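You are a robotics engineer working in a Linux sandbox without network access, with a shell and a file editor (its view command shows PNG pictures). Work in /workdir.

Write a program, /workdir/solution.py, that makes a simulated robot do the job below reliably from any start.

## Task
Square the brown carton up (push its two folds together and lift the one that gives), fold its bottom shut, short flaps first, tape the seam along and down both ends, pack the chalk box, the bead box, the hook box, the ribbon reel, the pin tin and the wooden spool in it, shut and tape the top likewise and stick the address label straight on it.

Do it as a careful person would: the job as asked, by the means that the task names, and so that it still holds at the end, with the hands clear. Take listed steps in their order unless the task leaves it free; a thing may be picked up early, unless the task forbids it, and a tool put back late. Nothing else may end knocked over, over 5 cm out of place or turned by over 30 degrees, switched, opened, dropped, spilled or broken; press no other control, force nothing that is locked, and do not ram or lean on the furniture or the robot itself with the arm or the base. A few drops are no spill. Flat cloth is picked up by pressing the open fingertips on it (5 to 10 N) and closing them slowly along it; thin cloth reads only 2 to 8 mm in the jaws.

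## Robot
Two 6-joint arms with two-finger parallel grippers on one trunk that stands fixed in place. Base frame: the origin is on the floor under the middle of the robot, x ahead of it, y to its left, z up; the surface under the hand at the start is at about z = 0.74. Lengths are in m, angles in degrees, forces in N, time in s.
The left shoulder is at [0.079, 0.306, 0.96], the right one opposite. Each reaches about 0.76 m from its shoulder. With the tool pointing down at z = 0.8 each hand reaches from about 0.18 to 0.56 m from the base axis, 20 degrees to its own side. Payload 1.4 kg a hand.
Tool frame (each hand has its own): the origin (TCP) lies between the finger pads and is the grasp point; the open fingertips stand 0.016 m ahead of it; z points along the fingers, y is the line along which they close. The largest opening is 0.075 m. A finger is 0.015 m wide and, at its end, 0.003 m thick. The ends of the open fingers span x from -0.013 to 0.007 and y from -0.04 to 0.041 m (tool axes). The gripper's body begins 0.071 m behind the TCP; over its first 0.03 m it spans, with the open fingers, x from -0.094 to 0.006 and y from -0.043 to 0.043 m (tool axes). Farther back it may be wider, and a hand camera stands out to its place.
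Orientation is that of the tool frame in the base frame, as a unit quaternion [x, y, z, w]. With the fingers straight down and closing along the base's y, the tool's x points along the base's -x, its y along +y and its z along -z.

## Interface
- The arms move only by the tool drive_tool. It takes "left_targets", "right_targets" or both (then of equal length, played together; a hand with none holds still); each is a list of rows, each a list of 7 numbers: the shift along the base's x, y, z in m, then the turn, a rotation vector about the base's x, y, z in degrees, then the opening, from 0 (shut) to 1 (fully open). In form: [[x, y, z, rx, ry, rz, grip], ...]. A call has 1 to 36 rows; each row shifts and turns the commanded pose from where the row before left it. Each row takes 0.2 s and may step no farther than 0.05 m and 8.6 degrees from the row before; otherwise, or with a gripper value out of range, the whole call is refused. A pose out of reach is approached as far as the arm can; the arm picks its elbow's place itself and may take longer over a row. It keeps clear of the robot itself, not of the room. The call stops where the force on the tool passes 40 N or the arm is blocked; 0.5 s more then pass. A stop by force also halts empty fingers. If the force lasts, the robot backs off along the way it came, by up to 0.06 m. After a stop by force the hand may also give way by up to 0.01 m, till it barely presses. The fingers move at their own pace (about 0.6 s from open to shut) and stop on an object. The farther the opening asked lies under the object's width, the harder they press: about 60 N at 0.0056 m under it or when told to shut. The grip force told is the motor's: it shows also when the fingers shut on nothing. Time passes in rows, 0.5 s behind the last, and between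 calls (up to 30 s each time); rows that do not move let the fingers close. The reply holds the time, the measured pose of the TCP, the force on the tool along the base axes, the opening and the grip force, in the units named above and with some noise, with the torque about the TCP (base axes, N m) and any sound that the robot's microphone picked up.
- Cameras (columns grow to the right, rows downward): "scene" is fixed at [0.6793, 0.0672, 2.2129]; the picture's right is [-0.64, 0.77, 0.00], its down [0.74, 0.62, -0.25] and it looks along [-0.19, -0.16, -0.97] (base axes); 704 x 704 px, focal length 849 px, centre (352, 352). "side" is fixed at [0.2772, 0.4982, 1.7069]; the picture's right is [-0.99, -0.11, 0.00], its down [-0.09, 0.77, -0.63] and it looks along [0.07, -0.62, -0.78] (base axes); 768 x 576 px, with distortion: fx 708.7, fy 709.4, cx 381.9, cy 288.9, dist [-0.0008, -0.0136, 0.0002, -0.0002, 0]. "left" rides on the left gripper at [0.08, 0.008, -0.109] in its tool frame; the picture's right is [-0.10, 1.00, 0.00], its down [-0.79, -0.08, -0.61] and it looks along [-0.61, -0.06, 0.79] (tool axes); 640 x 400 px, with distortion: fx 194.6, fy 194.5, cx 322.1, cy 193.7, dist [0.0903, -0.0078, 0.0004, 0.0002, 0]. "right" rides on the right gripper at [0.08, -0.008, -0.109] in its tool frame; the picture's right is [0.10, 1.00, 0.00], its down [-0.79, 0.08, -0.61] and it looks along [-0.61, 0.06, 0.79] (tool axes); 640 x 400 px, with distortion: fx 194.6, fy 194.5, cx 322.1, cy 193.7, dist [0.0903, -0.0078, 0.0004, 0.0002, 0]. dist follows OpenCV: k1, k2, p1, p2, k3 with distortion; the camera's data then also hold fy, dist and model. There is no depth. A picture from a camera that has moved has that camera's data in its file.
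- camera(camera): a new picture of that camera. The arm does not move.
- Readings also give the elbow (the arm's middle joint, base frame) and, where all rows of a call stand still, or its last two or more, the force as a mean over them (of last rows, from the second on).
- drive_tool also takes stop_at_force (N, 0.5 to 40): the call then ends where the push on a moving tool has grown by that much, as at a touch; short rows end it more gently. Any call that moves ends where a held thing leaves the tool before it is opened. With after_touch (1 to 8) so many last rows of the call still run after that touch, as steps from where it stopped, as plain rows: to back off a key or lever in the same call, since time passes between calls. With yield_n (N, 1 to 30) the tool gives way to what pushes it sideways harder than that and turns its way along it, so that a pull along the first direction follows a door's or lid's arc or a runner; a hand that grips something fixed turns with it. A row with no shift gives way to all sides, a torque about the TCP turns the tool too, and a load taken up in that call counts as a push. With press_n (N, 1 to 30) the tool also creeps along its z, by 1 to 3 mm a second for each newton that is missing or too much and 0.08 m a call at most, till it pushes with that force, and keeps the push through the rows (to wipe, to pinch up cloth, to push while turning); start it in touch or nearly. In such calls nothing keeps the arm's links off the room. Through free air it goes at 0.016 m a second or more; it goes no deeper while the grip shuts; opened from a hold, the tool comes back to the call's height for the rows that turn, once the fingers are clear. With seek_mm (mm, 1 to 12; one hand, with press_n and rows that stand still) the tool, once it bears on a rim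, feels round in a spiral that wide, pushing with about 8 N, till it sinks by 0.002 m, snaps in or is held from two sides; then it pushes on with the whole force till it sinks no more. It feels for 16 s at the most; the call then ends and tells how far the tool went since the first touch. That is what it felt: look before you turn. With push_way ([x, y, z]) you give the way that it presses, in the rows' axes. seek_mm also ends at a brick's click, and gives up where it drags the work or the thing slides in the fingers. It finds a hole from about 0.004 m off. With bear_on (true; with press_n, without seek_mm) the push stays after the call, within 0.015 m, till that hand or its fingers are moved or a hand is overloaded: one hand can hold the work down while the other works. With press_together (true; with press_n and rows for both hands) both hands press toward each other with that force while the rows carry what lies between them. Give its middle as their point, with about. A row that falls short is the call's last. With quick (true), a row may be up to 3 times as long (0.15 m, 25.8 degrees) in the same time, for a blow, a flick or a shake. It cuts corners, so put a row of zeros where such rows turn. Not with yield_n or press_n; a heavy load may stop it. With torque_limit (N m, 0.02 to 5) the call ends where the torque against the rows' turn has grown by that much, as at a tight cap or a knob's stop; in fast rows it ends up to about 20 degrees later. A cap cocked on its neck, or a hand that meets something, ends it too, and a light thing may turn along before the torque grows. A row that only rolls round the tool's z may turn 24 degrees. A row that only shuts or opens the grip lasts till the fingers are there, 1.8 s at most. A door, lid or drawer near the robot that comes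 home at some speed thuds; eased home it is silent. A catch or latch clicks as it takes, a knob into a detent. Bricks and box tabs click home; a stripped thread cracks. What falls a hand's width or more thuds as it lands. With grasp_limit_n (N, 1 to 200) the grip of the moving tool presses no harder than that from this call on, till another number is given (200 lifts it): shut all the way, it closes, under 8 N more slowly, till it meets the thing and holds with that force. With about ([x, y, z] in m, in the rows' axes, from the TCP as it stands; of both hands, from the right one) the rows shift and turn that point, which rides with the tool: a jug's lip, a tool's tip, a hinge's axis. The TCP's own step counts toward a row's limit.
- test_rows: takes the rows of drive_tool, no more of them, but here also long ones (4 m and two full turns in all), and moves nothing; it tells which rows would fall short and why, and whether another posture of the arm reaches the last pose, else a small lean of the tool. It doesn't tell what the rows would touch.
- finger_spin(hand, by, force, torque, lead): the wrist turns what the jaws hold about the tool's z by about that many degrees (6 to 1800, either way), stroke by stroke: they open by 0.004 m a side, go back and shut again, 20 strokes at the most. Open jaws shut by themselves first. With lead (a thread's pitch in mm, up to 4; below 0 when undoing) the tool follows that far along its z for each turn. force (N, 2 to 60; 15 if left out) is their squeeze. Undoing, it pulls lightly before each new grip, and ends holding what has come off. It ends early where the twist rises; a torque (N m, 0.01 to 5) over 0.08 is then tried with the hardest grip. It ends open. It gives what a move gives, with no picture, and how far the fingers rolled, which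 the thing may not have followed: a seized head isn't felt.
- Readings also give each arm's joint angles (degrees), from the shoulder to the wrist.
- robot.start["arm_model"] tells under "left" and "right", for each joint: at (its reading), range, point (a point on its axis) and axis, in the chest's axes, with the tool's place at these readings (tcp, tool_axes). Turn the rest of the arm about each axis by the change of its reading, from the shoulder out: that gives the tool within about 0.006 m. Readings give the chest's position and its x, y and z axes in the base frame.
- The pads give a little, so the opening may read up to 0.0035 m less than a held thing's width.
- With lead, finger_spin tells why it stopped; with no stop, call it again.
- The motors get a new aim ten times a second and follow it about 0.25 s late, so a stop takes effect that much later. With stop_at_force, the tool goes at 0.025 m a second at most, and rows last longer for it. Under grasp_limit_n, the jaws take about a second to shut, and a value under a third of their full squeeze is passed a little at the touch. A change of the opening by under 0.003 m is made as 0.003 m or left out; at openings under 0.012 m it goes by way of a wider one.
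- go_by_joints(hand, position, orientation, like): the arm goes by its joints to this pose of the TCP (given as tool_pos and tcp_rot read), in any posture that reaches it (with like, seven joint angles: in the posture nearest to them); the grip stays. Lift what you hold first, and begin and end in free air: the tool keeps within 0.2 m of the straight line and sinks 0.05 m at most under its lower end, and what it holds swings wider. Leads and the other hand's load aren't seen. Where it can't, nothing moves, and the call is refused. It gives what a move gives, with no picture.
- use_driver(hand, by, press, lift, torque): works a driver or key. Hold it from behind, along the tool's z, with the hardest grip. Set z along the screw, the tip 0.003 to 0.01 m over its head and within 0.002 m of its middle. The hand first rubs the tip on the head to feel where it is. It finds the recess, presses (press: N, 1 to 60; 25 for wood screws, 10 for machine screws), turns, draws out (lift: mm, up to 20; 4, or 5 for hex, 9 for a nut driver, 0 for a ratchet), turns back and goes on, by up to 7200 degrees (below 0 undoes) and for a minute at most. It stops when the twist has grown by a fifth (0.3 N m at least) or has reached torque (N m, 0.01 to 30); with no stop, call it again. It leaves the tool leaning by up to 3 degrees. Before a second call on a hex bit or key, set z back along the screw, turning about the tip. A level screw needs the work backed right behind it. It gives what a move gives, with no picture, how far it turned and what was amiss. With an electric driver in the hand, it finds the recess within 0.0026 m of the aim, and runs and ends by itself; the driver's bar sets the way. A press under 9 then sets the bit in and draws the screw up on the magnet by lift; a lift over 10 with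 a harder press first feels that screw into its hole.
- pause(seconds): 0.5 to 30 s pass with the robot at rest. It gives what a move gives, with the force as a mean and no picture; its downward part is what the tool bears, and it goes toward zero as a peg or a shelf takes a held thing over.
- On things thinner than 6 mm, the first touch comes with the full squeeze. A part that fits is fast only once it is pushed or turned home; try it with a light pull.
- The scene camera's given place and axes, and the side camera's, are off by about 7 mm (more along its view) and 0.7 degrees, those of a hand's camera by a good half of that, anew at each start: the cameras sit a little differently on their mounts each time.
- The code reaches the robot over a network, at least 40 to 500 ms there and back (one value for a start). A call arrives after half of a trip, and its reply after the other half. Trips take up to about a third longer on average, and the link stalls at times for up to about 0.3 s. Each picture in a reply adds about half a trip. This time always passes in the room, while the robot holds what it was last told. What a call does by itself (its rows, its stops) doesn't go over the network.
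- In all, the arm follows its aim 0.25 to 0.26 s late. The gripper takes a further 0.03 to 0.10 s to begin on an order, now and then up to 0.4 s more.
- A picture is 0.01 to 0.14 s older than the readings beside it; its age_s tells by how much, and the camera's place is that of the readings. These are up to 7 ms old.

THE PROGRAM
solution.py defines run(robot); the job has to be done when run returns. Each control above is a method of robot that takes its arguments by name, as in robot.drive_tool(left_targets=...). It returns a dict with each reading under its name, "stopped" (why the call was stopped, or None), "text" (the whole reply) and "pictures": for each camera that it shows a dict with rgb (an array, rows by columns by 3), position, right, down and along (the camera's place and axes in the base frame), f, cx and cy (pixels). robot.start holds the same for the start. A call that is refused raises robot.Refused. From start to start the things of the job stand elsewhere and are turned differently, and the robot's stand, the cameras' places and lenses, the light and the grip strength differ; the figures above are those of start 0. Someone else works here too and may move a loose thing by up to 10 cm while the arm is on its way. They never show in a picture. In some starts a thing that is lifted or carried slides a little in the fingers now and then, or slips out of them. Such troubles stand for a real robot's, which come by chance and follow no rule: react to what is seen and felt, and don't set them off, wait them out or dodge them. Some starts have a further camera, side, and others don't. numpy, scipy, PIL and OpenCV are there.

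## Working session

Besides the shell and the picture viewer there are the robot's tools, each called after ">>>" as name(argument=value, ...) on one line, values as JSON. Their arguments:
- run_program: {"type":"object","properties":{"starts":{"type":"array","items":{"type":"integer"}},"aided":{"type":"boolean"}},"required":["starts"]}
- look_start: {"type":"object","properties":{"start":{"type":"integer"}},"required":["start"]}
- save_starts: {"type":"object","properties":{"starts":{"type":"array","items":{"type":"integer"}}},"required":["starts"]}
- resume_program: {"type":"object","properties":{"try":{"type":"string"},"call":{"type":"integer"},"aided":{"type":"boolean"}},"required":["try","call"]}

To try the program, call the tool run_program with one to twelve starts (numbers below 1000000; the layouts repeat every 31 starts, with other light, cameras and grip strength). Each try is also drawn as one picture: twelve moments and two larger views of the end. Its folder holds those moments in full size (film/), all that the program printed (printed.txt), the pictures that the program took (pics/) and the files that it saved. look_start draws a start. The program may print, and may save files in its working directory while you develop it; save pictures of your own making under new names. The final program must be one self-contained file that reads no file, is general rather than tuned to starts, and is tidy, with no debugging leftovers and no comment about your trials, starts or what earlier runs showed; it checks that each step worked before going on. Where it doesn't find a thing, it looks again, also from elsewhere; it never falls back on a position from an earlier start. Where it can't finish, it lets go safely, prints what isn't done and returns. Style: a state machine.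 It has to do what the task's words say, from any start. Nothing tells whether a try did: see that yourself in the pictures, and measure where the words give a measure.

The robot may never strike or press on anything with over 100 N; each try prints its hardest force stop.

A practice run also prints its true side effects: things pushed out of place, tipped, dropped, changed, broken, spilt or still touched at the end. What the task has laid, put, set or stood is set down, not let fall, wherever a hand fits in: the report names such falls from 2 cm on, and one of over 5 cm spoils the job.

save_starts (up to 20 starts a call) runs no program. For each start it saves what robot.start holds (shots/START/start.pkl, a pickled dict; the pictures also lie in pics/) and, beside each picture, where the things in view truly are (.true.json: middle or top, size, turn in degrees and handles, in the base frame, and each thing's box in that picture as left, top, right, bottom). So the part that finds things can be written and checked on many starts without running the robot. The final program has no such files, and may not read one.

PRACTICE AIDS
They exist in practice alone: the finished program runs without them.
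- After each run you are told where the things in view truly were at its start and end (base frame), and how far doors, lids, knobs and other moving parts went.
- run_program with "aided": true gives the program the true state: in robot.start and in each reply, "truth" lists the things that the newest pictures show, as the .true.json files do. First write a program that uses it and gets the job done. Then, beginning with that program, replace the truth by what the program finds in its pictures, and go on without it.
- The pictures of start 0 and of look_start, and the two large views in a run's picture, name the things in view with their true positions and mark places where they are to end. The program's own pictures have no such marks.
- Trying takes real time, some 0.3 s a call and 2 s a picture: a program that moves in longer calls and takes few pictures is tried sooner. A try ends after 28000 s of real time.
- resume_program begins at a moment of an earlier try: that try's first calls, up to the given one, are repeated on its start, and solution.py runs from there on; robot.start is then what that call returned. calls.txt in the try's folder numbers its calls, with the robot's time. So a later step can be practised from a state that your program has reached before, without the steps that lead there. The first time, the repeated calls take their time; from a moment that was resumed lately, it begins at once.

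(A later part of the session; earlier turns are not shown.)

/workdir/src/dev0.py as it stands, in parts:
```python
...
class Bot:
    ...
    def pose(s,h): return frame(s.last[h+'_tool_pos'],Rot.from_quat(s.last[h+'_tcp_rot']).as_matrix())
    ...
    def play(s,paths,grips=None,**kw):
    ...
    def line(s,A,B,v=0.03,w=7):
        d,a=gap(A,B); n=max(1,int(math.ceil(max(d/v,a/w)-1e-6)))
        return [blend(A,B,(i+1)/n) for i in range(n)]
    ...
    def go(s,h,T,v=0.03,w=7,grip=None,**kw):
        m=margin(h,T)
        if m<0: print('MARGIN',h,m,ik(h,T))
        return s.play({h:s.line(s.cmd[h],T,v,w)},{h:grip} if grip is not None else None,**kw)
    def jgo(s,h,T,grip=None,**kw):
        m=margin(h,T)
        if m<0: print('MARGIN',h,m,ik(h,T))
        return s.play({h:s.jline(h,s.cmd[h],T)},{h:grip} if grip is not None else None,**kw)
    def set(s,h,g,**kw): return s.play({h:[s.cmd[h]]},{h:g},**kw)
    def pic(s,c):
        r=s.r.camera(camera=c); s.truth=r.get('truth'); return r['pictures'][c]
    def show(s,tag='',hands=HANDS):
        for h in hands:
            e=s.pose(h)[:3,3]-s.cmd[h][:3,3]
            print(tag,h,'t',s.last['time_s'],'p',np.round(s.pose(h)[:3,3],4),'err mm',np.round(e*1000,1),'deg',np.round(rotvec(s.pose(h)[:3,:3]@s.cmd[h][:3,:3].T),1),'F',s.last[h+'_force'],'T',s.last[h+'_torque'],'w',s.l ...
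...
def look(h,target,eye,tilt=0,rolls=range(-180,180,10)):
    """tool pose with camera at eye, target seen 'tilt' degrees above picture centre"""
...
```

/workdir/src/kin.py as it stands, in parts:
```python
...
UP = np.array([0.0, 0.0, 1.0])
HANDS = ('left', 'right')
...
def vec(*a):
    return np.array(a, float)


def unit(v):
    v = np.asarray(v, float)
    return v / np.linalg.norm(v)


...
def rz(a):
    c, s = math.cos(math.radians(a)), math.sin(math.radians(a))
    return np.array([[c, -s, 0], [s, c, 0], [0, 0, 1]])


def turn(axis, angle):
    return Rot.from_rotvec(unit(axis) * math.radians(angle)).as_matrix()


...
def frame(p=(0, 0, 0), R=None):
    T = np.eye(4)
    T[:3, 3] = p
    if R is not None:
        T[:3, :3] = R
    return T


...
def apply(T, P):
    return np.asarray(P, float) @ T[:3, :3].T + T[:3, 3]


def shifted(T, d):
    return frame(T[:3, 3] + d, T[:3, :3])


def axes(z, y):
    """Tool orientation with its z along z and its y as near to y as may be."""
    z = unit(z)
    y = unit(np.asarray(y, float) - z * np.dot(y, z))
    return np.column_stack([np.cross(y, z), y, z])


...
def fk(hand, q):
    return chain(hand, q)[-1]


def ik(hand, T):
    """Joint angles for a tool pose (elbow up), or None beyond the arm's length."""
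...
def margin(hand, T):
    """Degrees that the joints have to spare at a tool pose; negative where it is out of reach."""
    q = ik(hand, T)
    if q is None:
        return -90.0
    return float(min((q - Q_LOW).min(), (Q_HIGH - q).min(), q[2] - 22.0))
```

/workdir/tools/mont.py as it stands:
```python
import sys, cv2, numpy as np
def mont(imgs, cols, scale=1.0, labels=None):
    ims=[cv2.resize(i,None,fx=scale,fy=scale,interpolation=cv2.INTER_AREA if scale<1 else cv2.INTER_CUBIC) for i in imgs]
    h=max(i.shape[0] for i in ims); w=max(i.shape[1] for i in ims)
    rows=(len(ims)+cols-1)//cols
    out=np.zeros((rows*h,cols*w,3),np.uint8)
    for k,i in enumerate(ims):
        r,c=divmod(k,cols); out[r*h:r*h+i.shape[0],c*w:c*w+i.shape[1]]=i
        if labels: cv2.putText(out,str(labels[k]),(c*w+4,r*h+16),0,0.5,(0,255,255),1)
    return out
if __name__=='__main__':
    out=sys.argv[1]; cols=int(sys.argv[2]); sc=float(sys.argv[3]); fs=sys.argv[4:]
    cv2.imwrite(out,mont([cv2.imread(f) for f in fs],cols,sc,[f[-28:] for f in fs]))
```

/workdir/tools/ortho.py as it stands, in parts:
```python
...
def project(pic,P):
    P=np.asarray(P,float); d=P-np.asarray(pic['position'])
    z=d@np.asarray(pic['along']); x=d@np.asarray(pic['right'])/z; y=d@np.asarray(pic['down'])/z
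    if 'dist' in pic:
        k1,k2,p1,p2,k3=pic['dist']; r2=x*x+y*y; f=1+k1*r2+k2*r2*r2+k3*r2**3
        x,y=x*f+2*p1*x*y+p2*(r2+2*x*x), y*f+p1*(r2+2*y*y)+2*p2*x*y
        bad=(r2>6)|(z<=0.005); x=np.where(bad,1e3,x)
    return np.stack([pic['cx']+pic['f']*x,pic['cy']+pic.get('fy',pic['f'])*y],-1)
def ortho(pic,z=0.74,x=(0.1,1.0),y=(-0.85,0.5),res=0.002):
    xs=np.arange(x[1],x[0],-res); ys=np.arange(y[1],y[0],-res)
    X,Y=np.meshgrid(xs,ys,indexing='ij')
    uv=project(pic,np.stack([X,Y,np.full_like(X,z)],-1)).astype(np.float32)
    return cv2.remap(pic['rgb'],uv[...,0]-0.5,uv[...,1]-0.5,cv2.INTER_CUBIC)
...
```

View /workdir/v/a.png

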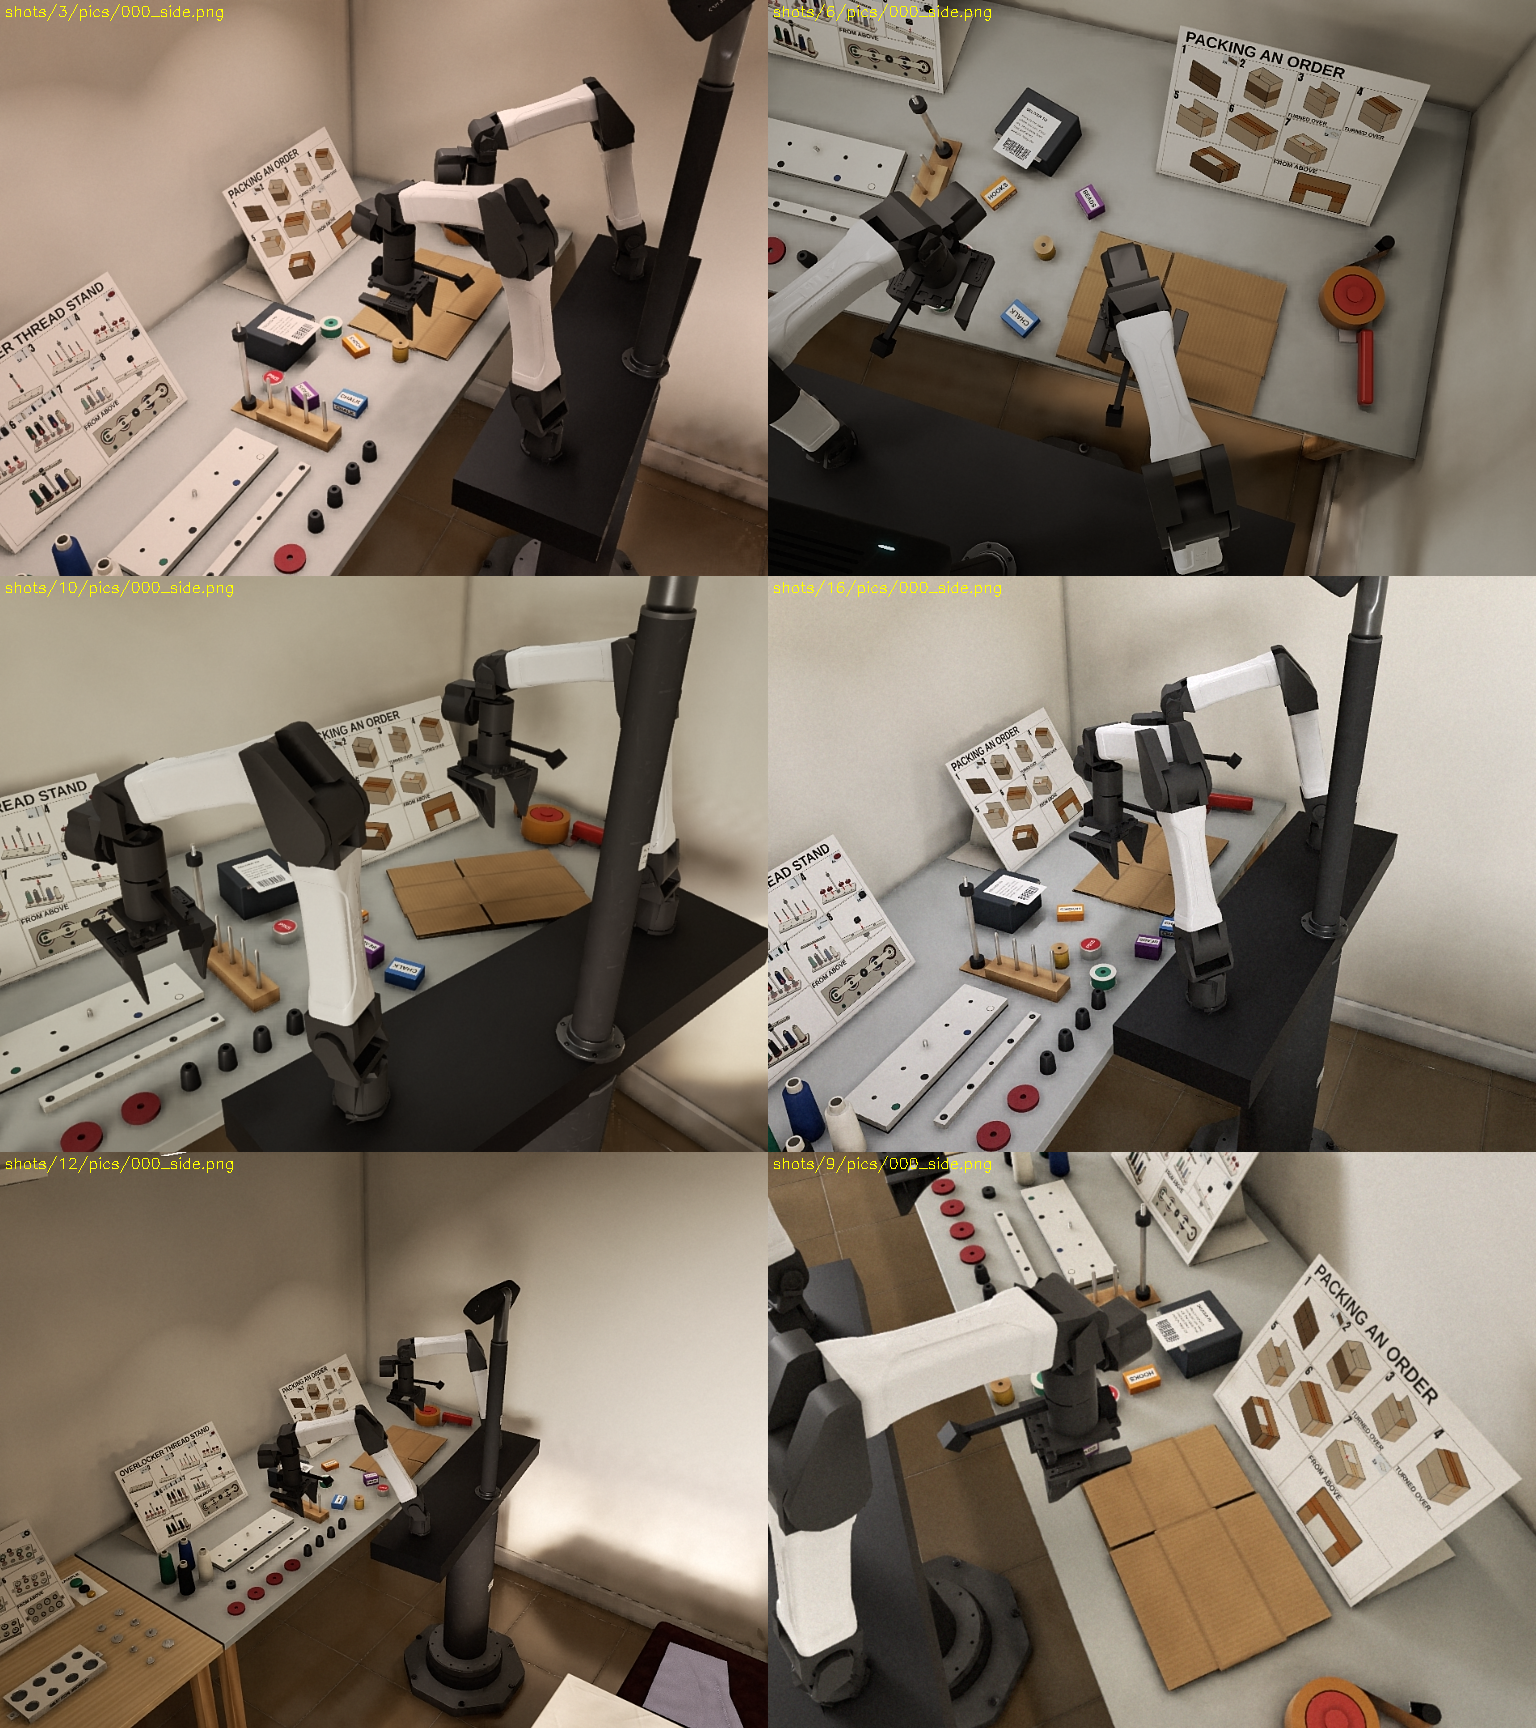

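```bash
cd /workdir; cat > solution.py <<'E'
import sys; sys.path.insert(0,'/workdir/src')
from dev0 import *
def up(b,h,T):
    q=ik(h,T); q=q.copy(); q[1]-=14; return fk(h,q)
def run(robot):
    b=Bot(robot); h='right'
    for tgt,eye,tilt in [((0.6,-0.48,0.77),(0.59,-0.48,0.95),35),((0.6,-0.48,0.77),(0.57,-0.37,0.86),35),((0.6,-0.48,0.77),(0.58,-0.37,0.82),45),((0.43,-0.45,0.77),(0.43,-0.36,0.86),35),((0.43,-0.45,0.77),(0.43,-0.33,0.82),45),((0.43,-0.45,0.77),(0.34,-0.40,0.86),35),((0.43,-0.45,0.77),(0.41,-0.46,0.94),35)]:
        T,m=look(h,tgt,vec(*eye),tilt)
        print(T[:3,3],m,ik(h,T))
        if T[2,3]<0.825 or m<0: continue
        b.jgo(h,up(b,h,b.cmd[h])); b.jgo(h,up(b,h,T)); b.jgo(h,T); b.pic(h)
    b.jgo(h,up(b,h,b.cmd[h]))
    h='left'
    for tgt,eye,tilt in [((0.61,0.18,0.81),(0.50,0.18,0.9),35),((0.61,0.18,0.81),(0.48,0.18,0.83),45),((0.61,0.18,0.81),(0.54,0.10,0.85),45)]:
        T,m=look(h,tgt,vec(*eye),tilt)
        print(T[:3,3],m)
        if T[2,3]<0.84 or m<0: continue
        b.jgo(h,up(b,h,b.cmd[h])); b.jgo(h,up(b,h,T)); b.jgo(h,T); b.pic(h)
E
```

```text
(no output)
```

>>> run_program(starts=[3], aided=true)

```text
start 3: the program ran to its end; ended at 58 s after 41 calls; force stops 0; side effects: none; picture: runs/006_start3/film.png
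truly, at the start (base frame, m): brown carton middle [0.465, -0.066, 0.742], turned -91.0 degrees; chalk box middle [0.454, 0.266, 0.752], turned 180.0 degrees; brown carton inside top [0.421, -0.065, 0.818], turned -91.0 degrees; bead box middle [0.54, 0.298, 0.757], turned -25.0 degrees; hook box middle [0.535, 0.102, 0.75], turned -29.0 degrees; ribbon reel middle [0.614, 0.076, 0.754], turned -4.0 degrees; pin tin middle [0.624, 0.286, 0.753], turned 172.0 degrees; wooden spool middle [0.437, 0.081, 0.76], turned 152.0 degrees; address label middle [0.651, 0.18, 0.815], turned -91.0 degrees; brown carton front bottom flap middle [0.376, -0.064, 0.742], turned to 0.0 degrees (shut 90.0, open 0.0); brown carton left bottom flap middle [0.381, -0.029, 0.748], turned to 0.0 degrees (shut 90.0, open 0.0); brown carton back bottom flap middle [0.373, -0.214, 0.751], turned to 0.0 degrees (shut 90.0, open 0.0); spool rod middle [0.45, 0.365, 0.794], turned -91.0 degrees; cone holder middle [0.357, 0.362, 0.757], turned -91.0 degrees; brown carton left wall middle [0.466, -0.031, 0.748], turned to 2.0 degrees (shut 90.0, open 0.0); brown carton back wall middle [0.462, -0.216, 0.751], turned to 178.0 degrees (shut 90.0, open 0.0)
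truly, at the end (base frame, m): brown carton middle [0.465, -0.066, 0.742], turned -91.0 degrees; chalk box middle [0.454, 0.266, 0.752], turned 180.0 degrees; brown carton inside top [0.421, -0.065, 0.818], turned -91.0 degrees; bead box middle [0.54, 0.298, 0.757], turned -25.0 degrees; hook box middle [0.535, 0.102, 0.75], turned -29.0 degrees; ribbon reel middle [0.614, 0.076, 0.754], turned -4.0 degrees; pin tin middle [0.624, 0.286, 0.753], turned 172.0 degrees; wooden spool middle [0.437, 0.081, 0.76], turned 152.0 degrees; address label middle [0.651, 0.18, 0.815], turned -91.0 degrees; label feeder middle [0.677, 0.179, 0.777], turned -91.0 degrees; red tape gun middle [0.48, -0.467, 0.769], turned 9.0 degrees; thread mast middle [0.632, 0.361, 0.85], turned -91.0 degrees; spool rod middle [0.576, 0.362, 0.794], turned -91.0 degrees; spool rod middle [0.534, 0.363, 0.794], turned -91.0 degrees; spool rod middle [0.492, 0.364, 0.794], turned -91.0 degrees; rod block middle [0.545, 0.363, 0.754], turned -91.0 degrees
truly, parts that move: brown carton front bottom flap turns from 90 (shut) to 0 (open) degrees: 0 at the start, 0 to 0 on the way, 0 at the end; brown carton left bottom flap turns from 90 (shut) to 0 (open) degrees: 0 at the start, 0 to 0 on the way, 0 at the end; brown carton back bottom flap turns from 90 (shut) to 0 (open) degrees: 0 at the start, 0 to 0 on the way, 0 at the end; brown carton left wall turns from 90 (shut) to 0 (open) degrees: 2 at the start, 2 to 2 on the way, 2 at the end; brown carton back wall turns from 90 (shut) to 0 (open) degrees: 178 at the start, 178 to 178 on the way, 178 at the end; brown carton back top flap turns from 90 (shut) to 0 (open) degrees: 0 at the start, 0 to 0 on the way, 0 at the end; brown carton right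 top flap turns from 90 (shut) to 0 (open) degrees: -0 at the start, -0 to -0 on the way, -0 at the end; brown carton right bottom flap turns from 90 (shut) to 0 (open) degrees: -0 at the start, -0 to -0 on the way, -0 at the end
[ 0.57583389 -0.40788011  0.83623251] 11.426105758557142 [  -6.51203569   58.04541198   51.75188984   66.02246092   -2.25489141
 -106.57389424]
[ 0.6084034  -0.4994102   0.84890143] 15 [-11.61398648  59.68288189  52.33240963  40.65729342 -42.28165944
  55.9062551 ]
[ 0.6329327  -0.48794143  0.86040976] 15 [ -4.5147382   64.40280821  55.41276665  16.43652269 -65.69022421
  30.87456808]
[ 0.42391279 -0.49259917  0.83306664] 15 [-17.6442539   27.38438543 109.51395381  27.39898632 -39.69656235
  76.9798111 ]
[ 0.46012893 -0.45453958  0.86389919] 14.135058553998476 [ -0.84904043  37.91514209 100.98597895  29.64236343 -73.86494145
  65.830669  ]
[ 0.46022405 -0.45972745  0.84200528] 15 [-19.90983461  18.34950285 127.70462513 -11.70742079  -6.7491577
   7.43767284]
[ 0.48692847 -0.41523745  0.83790531] 15 [-12.69207419  47.63672636  69.13777193  59.48862163   2.84138032
 -37.68384351]
[0.63453316 0.18760143 0.88628696] 15
[0.59107517 0.18885828 0.90699895] 15
[0.63271473 0.18403412 0.90183866] 15
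```

```bash
cd /workdir; d=$(ls -d runs/* | tail -1); echo $d; ls $d/pics; python3 tools/mont.py v/a.png 3 1.0 $(ls $d/pics/*.png | grep -v /000)
```

```text
runs/006_start3
000_left.json
000_left.png
000_right.json
000_right.png
000_scene.json
000_scene.png
000_side.json
000_side.png
005_right.json
005_right.png
010_right.json
010_right.png
015_right.json
015_right.png
020_right.json
020_right.png
024_right.json
024_right.png
029_right.json
029_right.png
034_right.json
034_right.png
041_left.json
041_left.png
045_left.json
045_left.png
050_left.json
050_left.png
```

View /workdir/v/a.png

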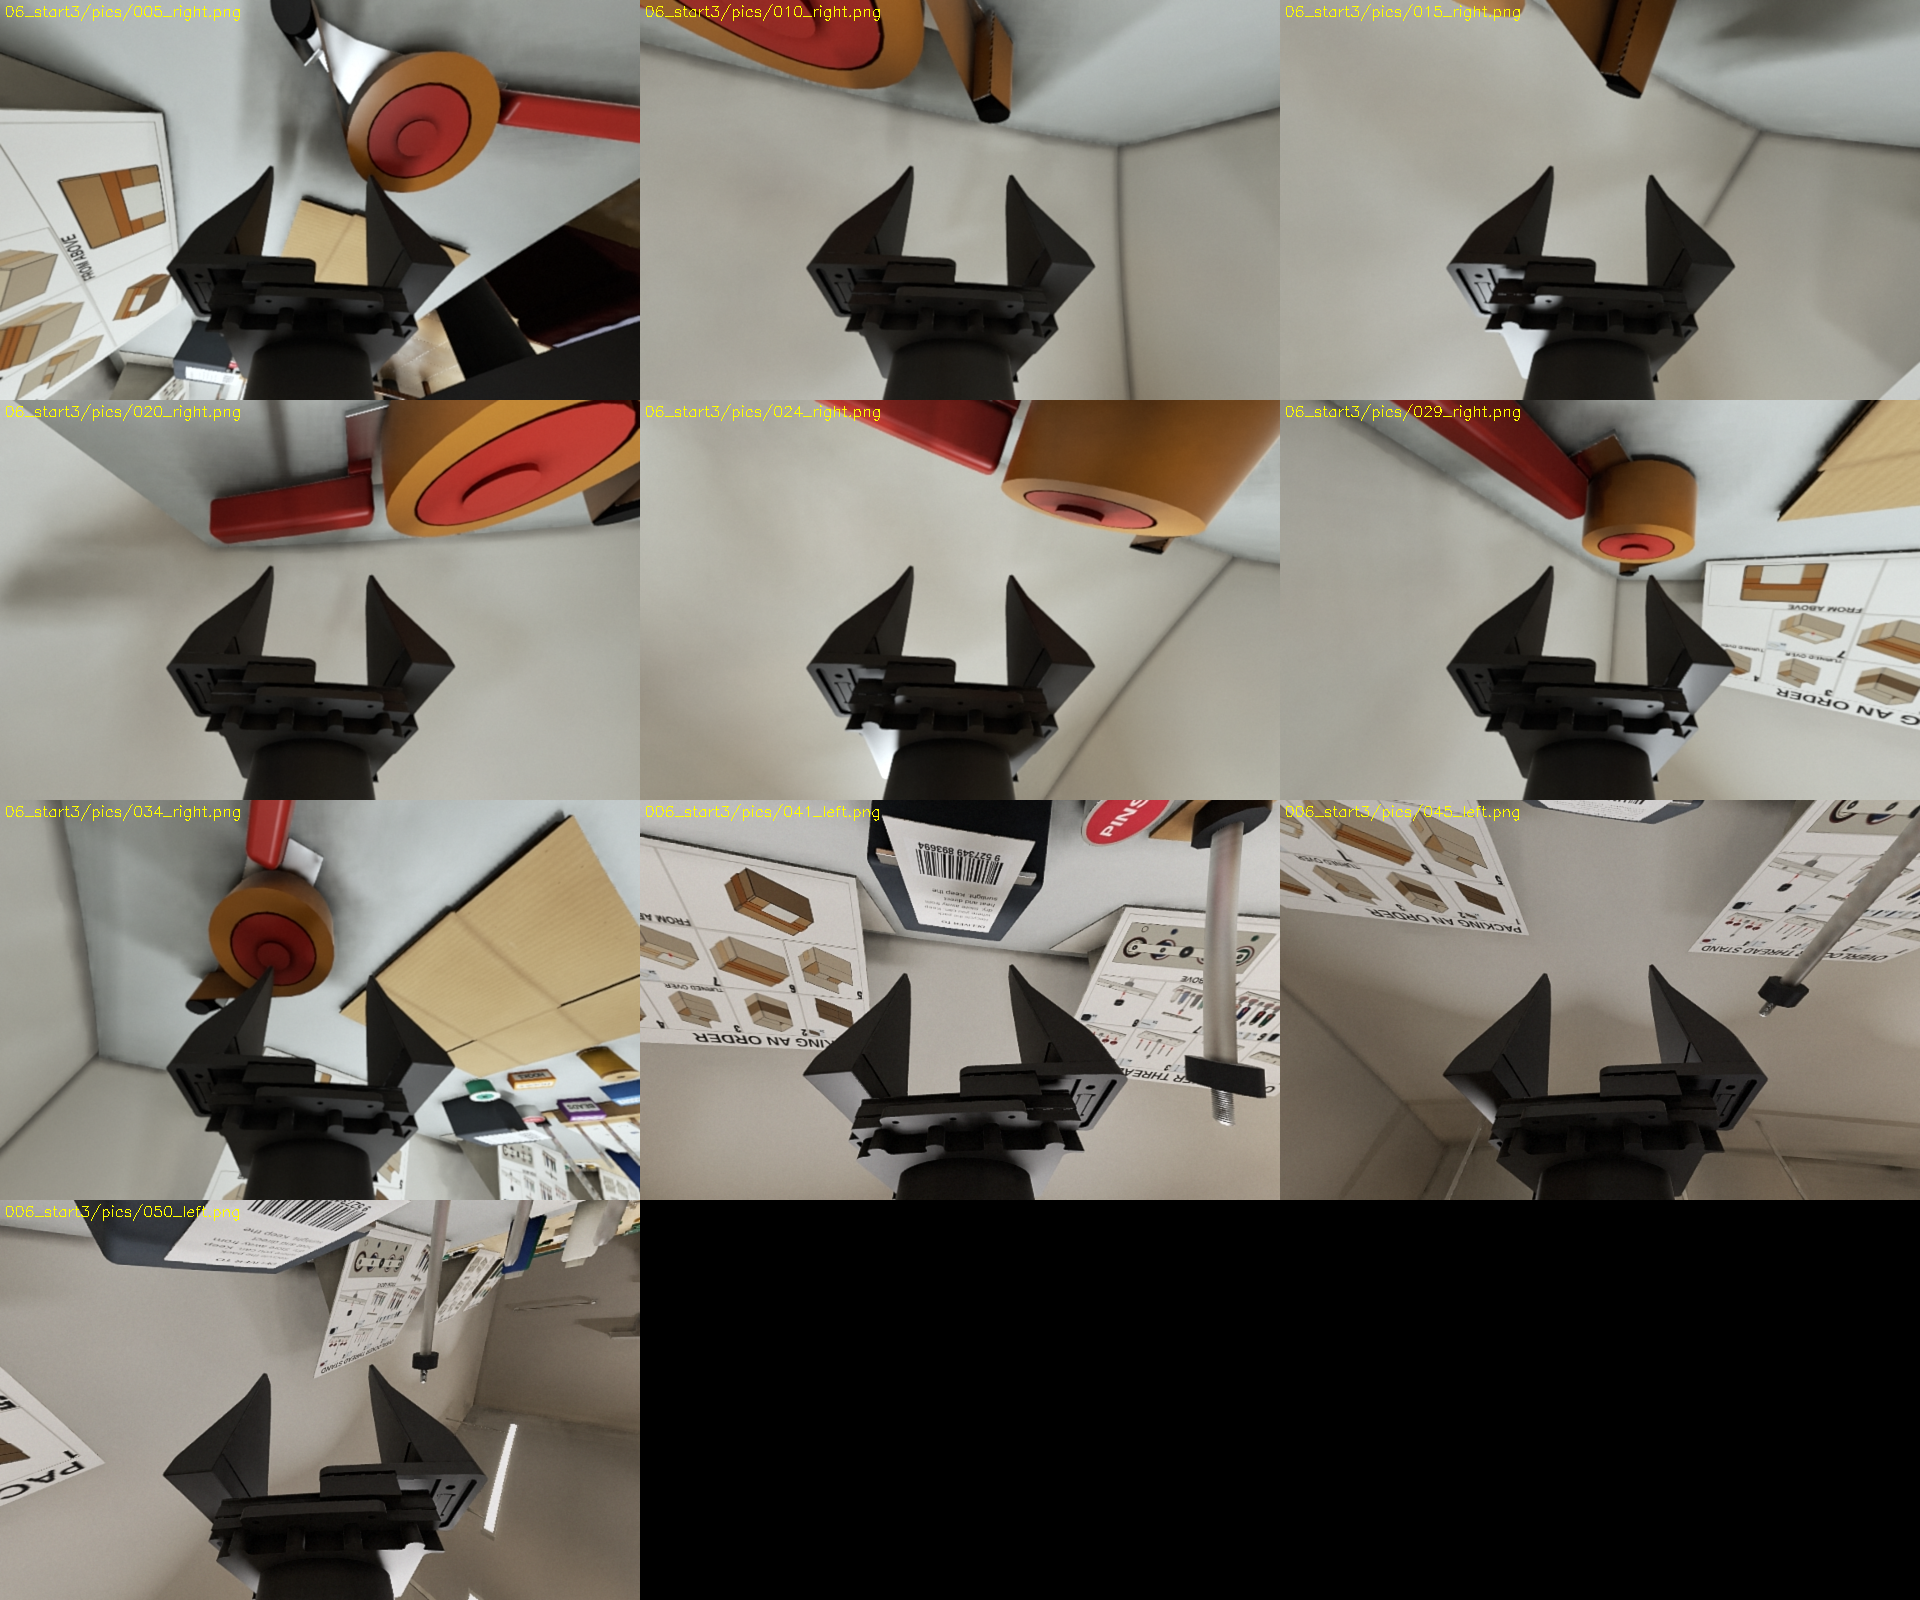

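```bash
cd /workdir; python3 - <<'E'
import cv2,sys
sys.path.insert(0,'tools')
from mont import mont
d='runs/006_start3/pics/'
a=cv2.imread(d+'005_right.png')[0:130,250:410]
b=cv2.imread(d+'010_right.png')[0:130,260:420]
c=cv2.imread(d+'015_right.png')[0:130,260:420]
e=cv2.imread('runs/005_start3/pics/005_right.png')[0:130,330:490]
import numpy as np
g=lambda x:(255*(x/255.)**0.6).astype(np.uint8)
cv2.imwrite('v/a.png',mont([g(a),g(b),g(c),g(e)],2,4.5))
E
```

```text
(no output)
```

View /workdir/v/a.png

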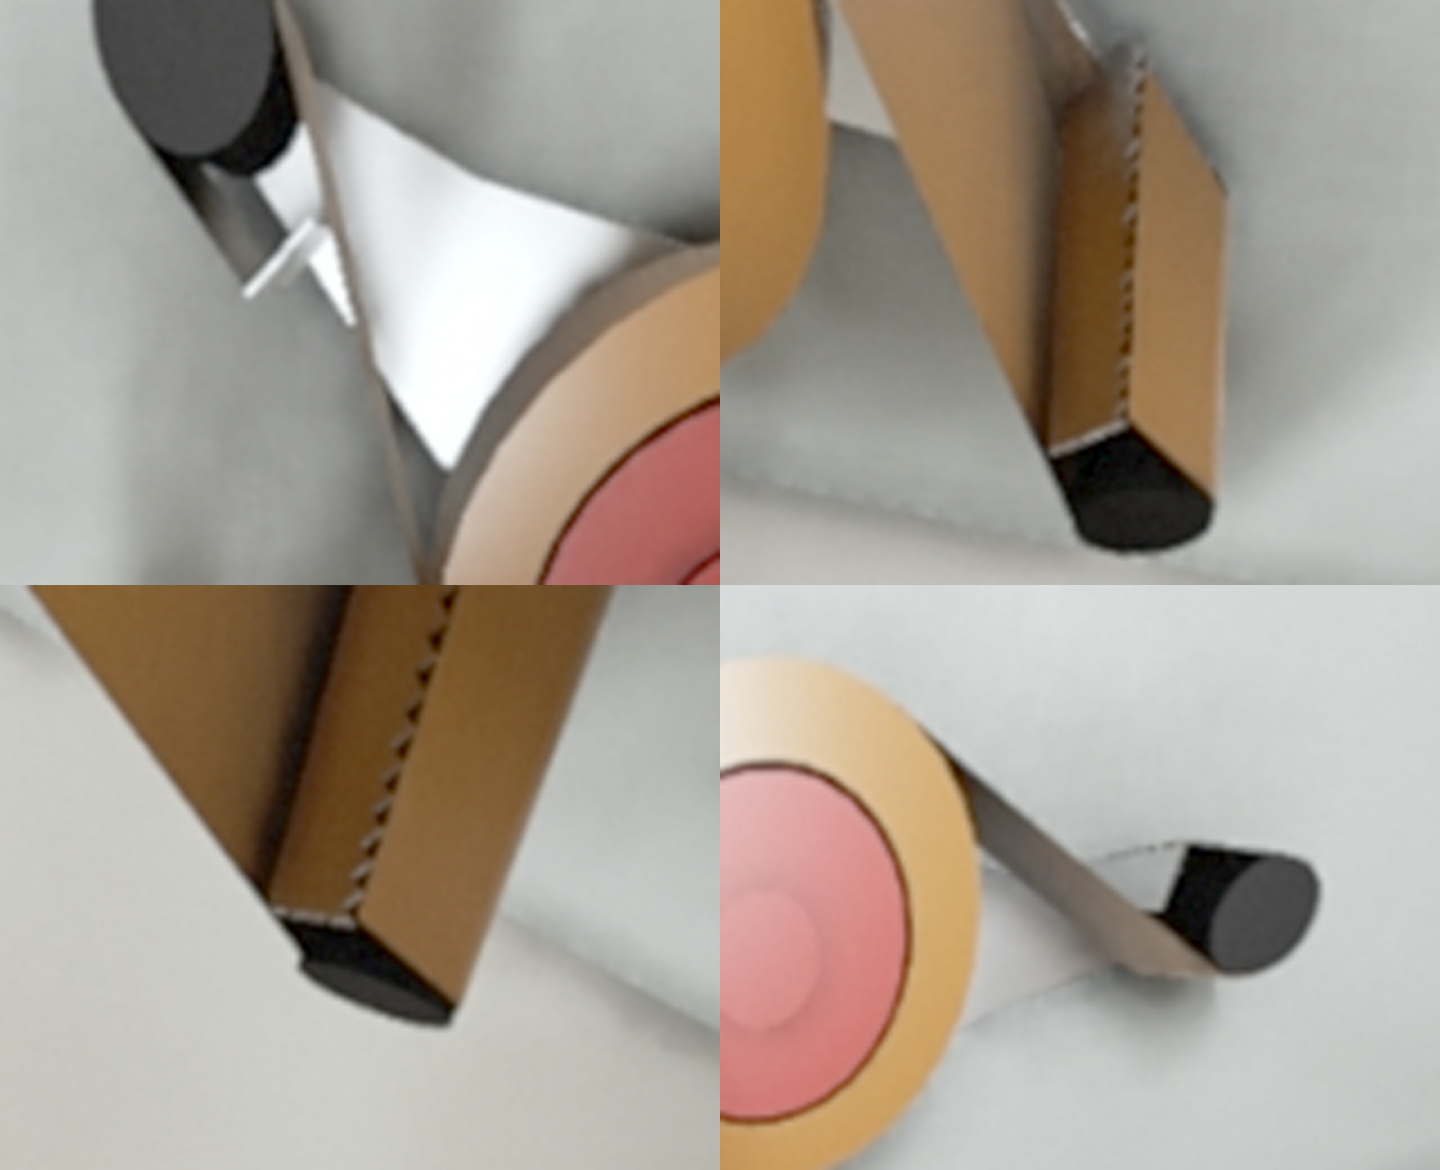

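```bash
cd /workdir; cat > /tmp/plan.py <<'E'
import sys; sys.path.insert(0,'/workdir/src'); sys.path.insert(0,'/workdir/tools')
from dev0 import *
from ortho import project
import pickle
np.set_printoptions(precision=3,suppress=True)
def views(pic,h):
    out=[]
    for name,ax in (('+y',1),('-y',1),('+x',0),('-x',0)):
        best=None
        for x in np.arange(0.25,0.6,0.05):
          for y in np.arange(-0.3,0.2,0.05):
            for z in (1.0,1.05,1.1,1.15):
                p=vec(x,y,z); d=unit(np.array(pic['position'])-p)*(1 if name[0]=='+' else -1)
                for a in range(0,360,15):
                    zz=turn(d,a)@unit(np.cross(d,[0,1,0.1]))
                    R=axes(zz,d) if ax==1 else axes(zz,np.cross(zz,d))
                    T=frame(p,R); m=margin(h,T)
                    if m<5: continue
                    uv=project(pic,[p+0.03*zz,p-0.25*zz])
                    if uv.min()<70 or uv.max()>630: continue
                    sc=z+0.002*min(m,20)
                    if best is None or sc>best[0]: best=(sc,T)
        if best: out.append((name,best[1]))
    return out
st=pickle.load(open('/workdir/shots/22/start.pkl','rb'))
V=views(st['pictures']['scene'],'right')
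for n,T in V: print(n,T[:3,3],ik('right',T))
pickle.dump(V,open('/workdir/v/views.pkl','wb'))
E
python3 /tmp/plan.py
cat > solution.py <<'E'
import sys; sys.path.insert(0,'/workdir/src')
from dev0 import *
import pickle
def run(robot):
    b=Bot(robot); h='right'; log=[]
    for n,T in pickle.load(open('/workdir/v/views.pkl','rb')):
        b.jgo(h,T,grip=1); b.last=robot.pause(seconds=0.5); log.append((n,b.pose(h),b.q(h),b.pic('scene'),b.pic('side')))
        b.set(h,0); log.append((n,b.pose(h),b.q(h),b.pic('scene'),b.pic('right')))
    pickle.dump(log,open('log.pkl','wb'))
E
```

```text
+y [ 0.25 -0.    1.15] [ 30.147  -8.681 109.233  19.144  66.223  41.775]
-y [0.25 0.15 1.15] [  70.005    4.046  132.072  -57.371    5.762 -109.084]
+x [ 0.25 -0.    1.15] [28.703  3.547 99.253 61.095 72.904 89.694]
-x [ 0.25 -0.    1.15] [ 35.98  -19.72  113.078  20.988  61.019 -42.26 ]
```

>>> run_program(starts=[22], aided=true)

```text
start 22: the program ran to its end; ended at 46 s after 29 calls; force stops 0; side effects: none; picture: runs/007_start22/film.png
truly, at the start (base frame, m): brown carton middle [0.388, -0.175, 0.742], turned -74.0 degrees; chalk box middle [0.297, -0.015, 0.752], turned -29.0 degrees; brown carton inside top [0.346, -0.188, 0.818], turned -74.0 degrees; bead box middle [0.551, 0.206, 0.757], turned 179.0 degrees; hook box middle [0.462, 0.036, 0.75], turned -81.0 degrees; ribbon reel middle [0.457, 0.123, 0.754], turned -24.0 degrees; pin tin middle [0.344, 0.075, 0.753], turned -123.0 degrees; wooden spool middle [0.573, -0.02, 0.76], turned -58.0 degrees; address label middle [0.577, 0.097, 0.815], turned -84.0 degrees; cone holder middle [0.242, 0.417, 0.757], turned -84.0 degrees; cone holder middle [0.249, 0.358, 0.757], turned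 -84.0 degrees; brown carton left bottom flap middle [0.297, -0.166, 0.748], turned to 0.0 degrees (shut 90.0, open 0.0); brown carton front bottom flap middle [0.303, -0.2, 0.742], turned to 0.0 degrees (shut 90.0, open 0.0); thread guide bar middle [0.325, 0.467, 0.746], turned -84.0 degrees; brown carton left wall middle [0.378, -0.142, 0.748], turned to 2.0 degrees (shut 90.0, open 0.0); felt pad middle [0.234, 0.493, 0.744], turned -84.0 degrees
truly, at the end (base frame, m): brown carton middle [0.388, -0.175, 0.742], turned -74.0 degrees; chalk box middle [0.297, -0.015, 0.752], turned -29.0 degrees; brown carton inside top [0.346, -0.188, 0.818], turned -74.0 degrees; bead box middle [0.551, 0.206, 0.757], turned 179.0 degrees; hook box middle [0.462, 0.036, 0.75], turned -81.0 degrees; ribbon reel middle [0.457, 0.123, 0.754], turned -24.0 degrees; pin tin middle [0.344, 0.075, 0.753], turned -123.0 degrees; wooden spool middle [0.573, -0.02, 0.76], turned -58.0 degrees; address label middle [0.577, 0.097, 0.815], turned -84.0 degrees; cone holder middle [0.242, 0.417, 0.757], turned -84.0 degrees; cone holder middle [0.249, 0.358, 0.757], turned -84.0 degrees; thread guide bar middle [0.325, 0.467, 0.746], turned -84.0 degrees; felt pad middle [0.234, 0.493, 0.744], turned -84.0 degrees; cone holder middle [0.255, 0.298, 0.757], turned -84.0 degrees; spool rod middle [0.354, 0.254, 0.794], turned -84.0 degrees; spool rod middle [0.396, 0.258, 0.794], turned -84.0 degrees
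truly, parts that move: brown carton left bottom flap turns from 90 (shut) to 0 (open) degrees: 0 at the start, 0 to 0 on the way, 0 at the end; brown carton front bottom flap turns from 90 (shut) to 0 (open) degrees: 0 at the start, 0 to 0 on the way, 0 at the end; brown carton left wall turns from 90 (shut) to 0 (open) degrees: 2 at the start, 2 to 2 on the way, 2 at the end
```

```bash
cd /workdir; cat > /tmp/v.py <<'E'
import sys; sys.path.insert(0,'/workdir/src'); sys.path.insert(0,'/workdir/tools')
from dev0 import *
from ortho import project
from mont import mont
import pickle
log=pickle.load(open('runs/007_start22/log.pkl','rb'))
ims=[]
for k in (0,2,4,5,6,7):
    n,T,q,pic,_=log[k]
    res=0.0005
    a=np.arange(-0.14,0.14,res); z=np.arange(-0.27,0.04,res)
    Z,A=np.meshgrid(z,a,indexing='ij')
    if n[1]=='y': P=np.stack([A,0*A,Z],-1)
    else: P=np.stack([0*A,A,Z],-1)
    uv=project(pic,apply(T,P)).astype(np.float32)
    im=cv2.remap(pic['rgb'],uv[...,0]-.5,uv[...,1]-.5,cv2.INTER_CUBIC)[...,::-1]
    im=(255*(im/255.)**0.55).astype(np.uint8).copy()
    for v in np.arange(-0.12,0.13,0.04):
        c=int((v+0.14)/res); cv2.line(im,(c,0),(c,im.shape[0]),(0,255,0) if abs(v)>1e-6 else (0,0,255),1)
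    for v in np.arange(-0.24,0.03,0.04):
        c=int((v+0.27)/res); cv2.line(im,(0,c),(im.shape[1],c),(0,255,0) if abs(v)>1e-6 else (0,0,255),1)
    ims.append(im)
cv2.imwrite('v/a.png',mont(ims,3,1,[log[k][0] for k in (0,2,4,5,6,7)]))
E
python3 /tmp/v.py
```

```text
(no output)
```

View /workdir/v/a.png

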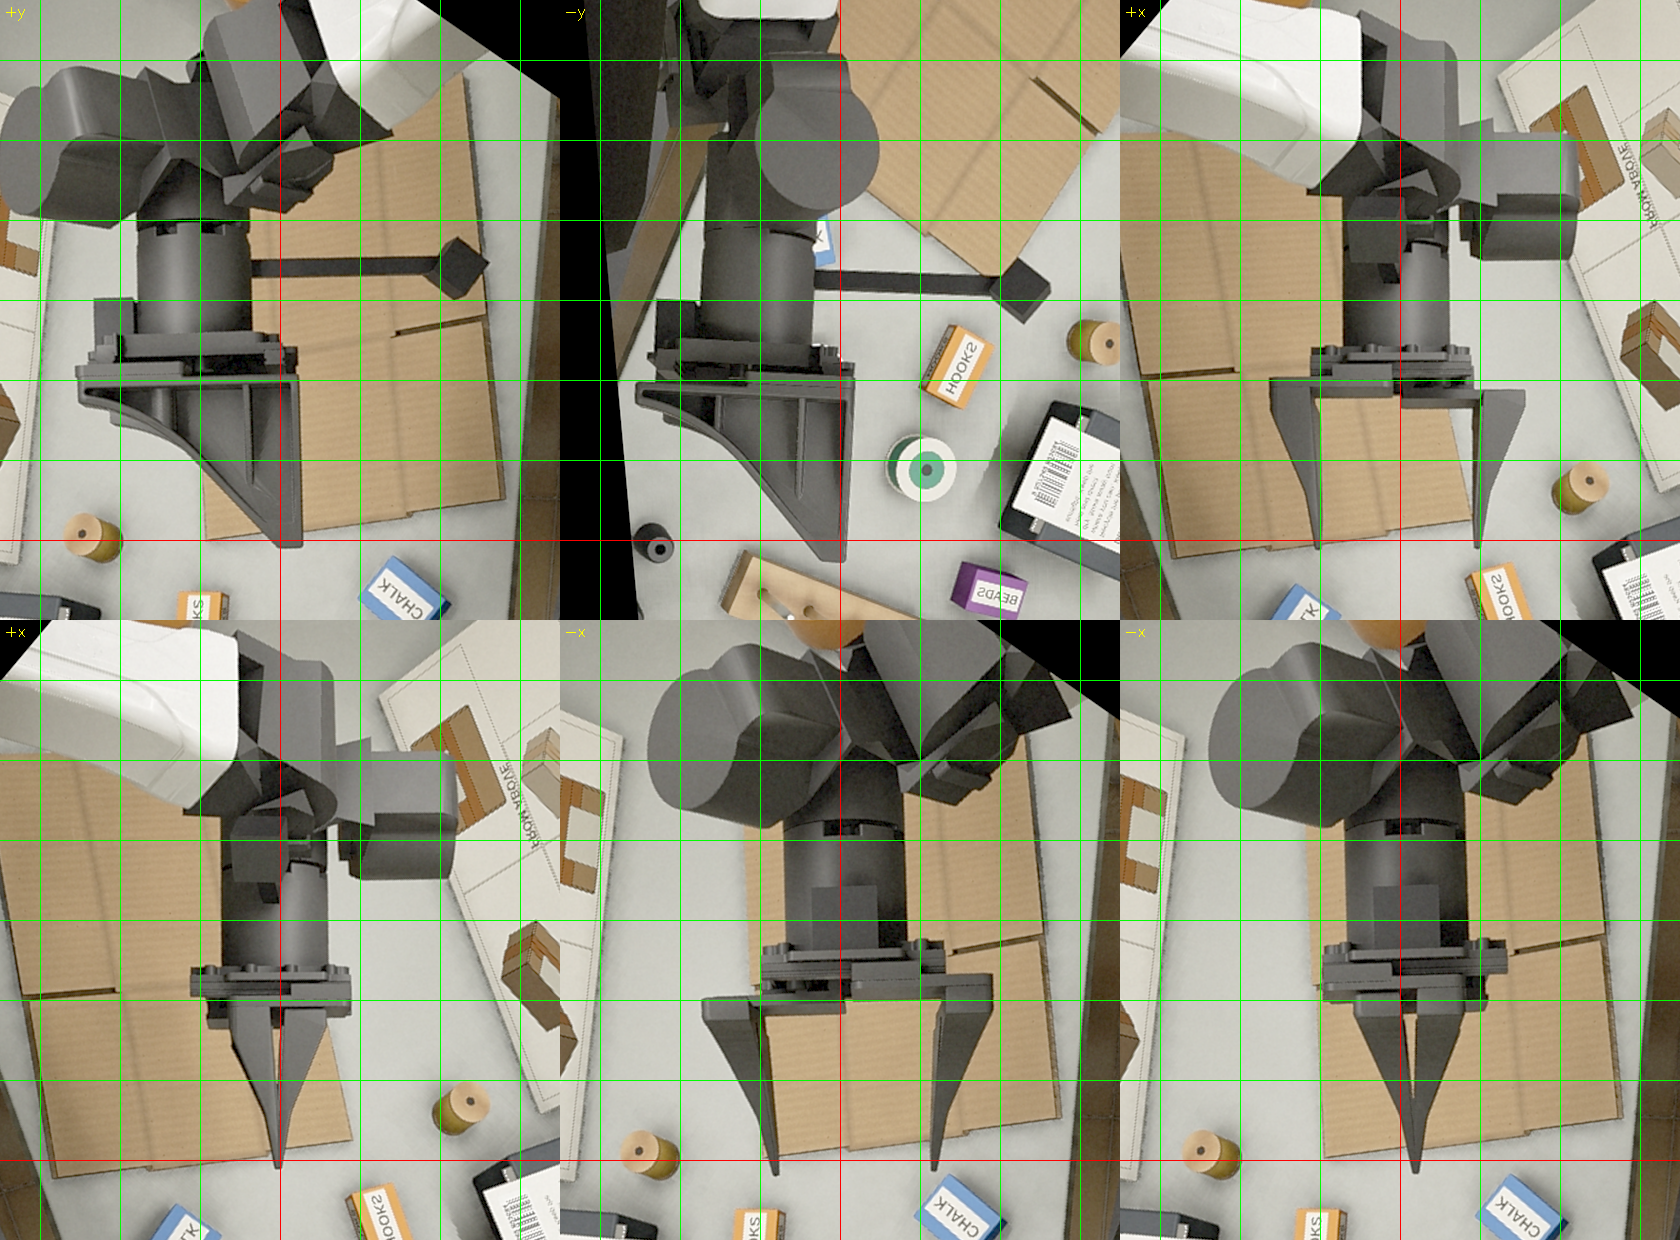

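```bash
cd /workdir
cat > solution.py <<'E'
import sys; sys.path.insert(0,'/workdir/src')
from dev0 import *
def run(robot):
    b=Bot(robot)
    c=vec(0.431,-0.122,0.74); e=rz(-86)@vec(1,0,0); f=np.cross(UP,e)
    RL=axes(-UP*math.cos(.5)+e*math.sin(.5),f); 
    if margin('left',frame(c-0.11*e+0.02*UP,RL))<0: RL=RL@rz(180)
    RR=axes(-UP+0.15*f,f)
    if RR[:,0]@e>0: RR=RR@rz(180)
    print(RL,RR)
    pl=c-0.125*e+0.05*UP; pr=c+0.28*e+0.05*UP
    b.jgo('right',frame(pr+0.08*UP,RR)); b.jgo('left',frame(pl+0.08*UP,RL))
    b.go('right',frame(pr,RR)); b.go('left',frame(pl,RL)); b.show('above')
    for h in HANDS:
        b.go(h,shifted(b.cmd[h],-0.06*UP),v=0.003,stop_at_force=4); b.show('touch',[h])
        b.go(h,shifted(b.cmd[h],0.002*UP)); b.show('lift',[h])
    b.pic('left'); b.pic('right'); b.pic('side')
    for i in range(8):
        b.play({'left':b.line(b.cmd['left'],shifted(b.cmd['left'],0.002*e),0.002),'right':b.line(b.cmd['right'],shifted(b.cmd['right'],-0.003*e),0.003)}); b.show('in%d'%i)
    b.pic('left'); b.pic('right'); b.pic('side')
E
```

```text
(no output)
```

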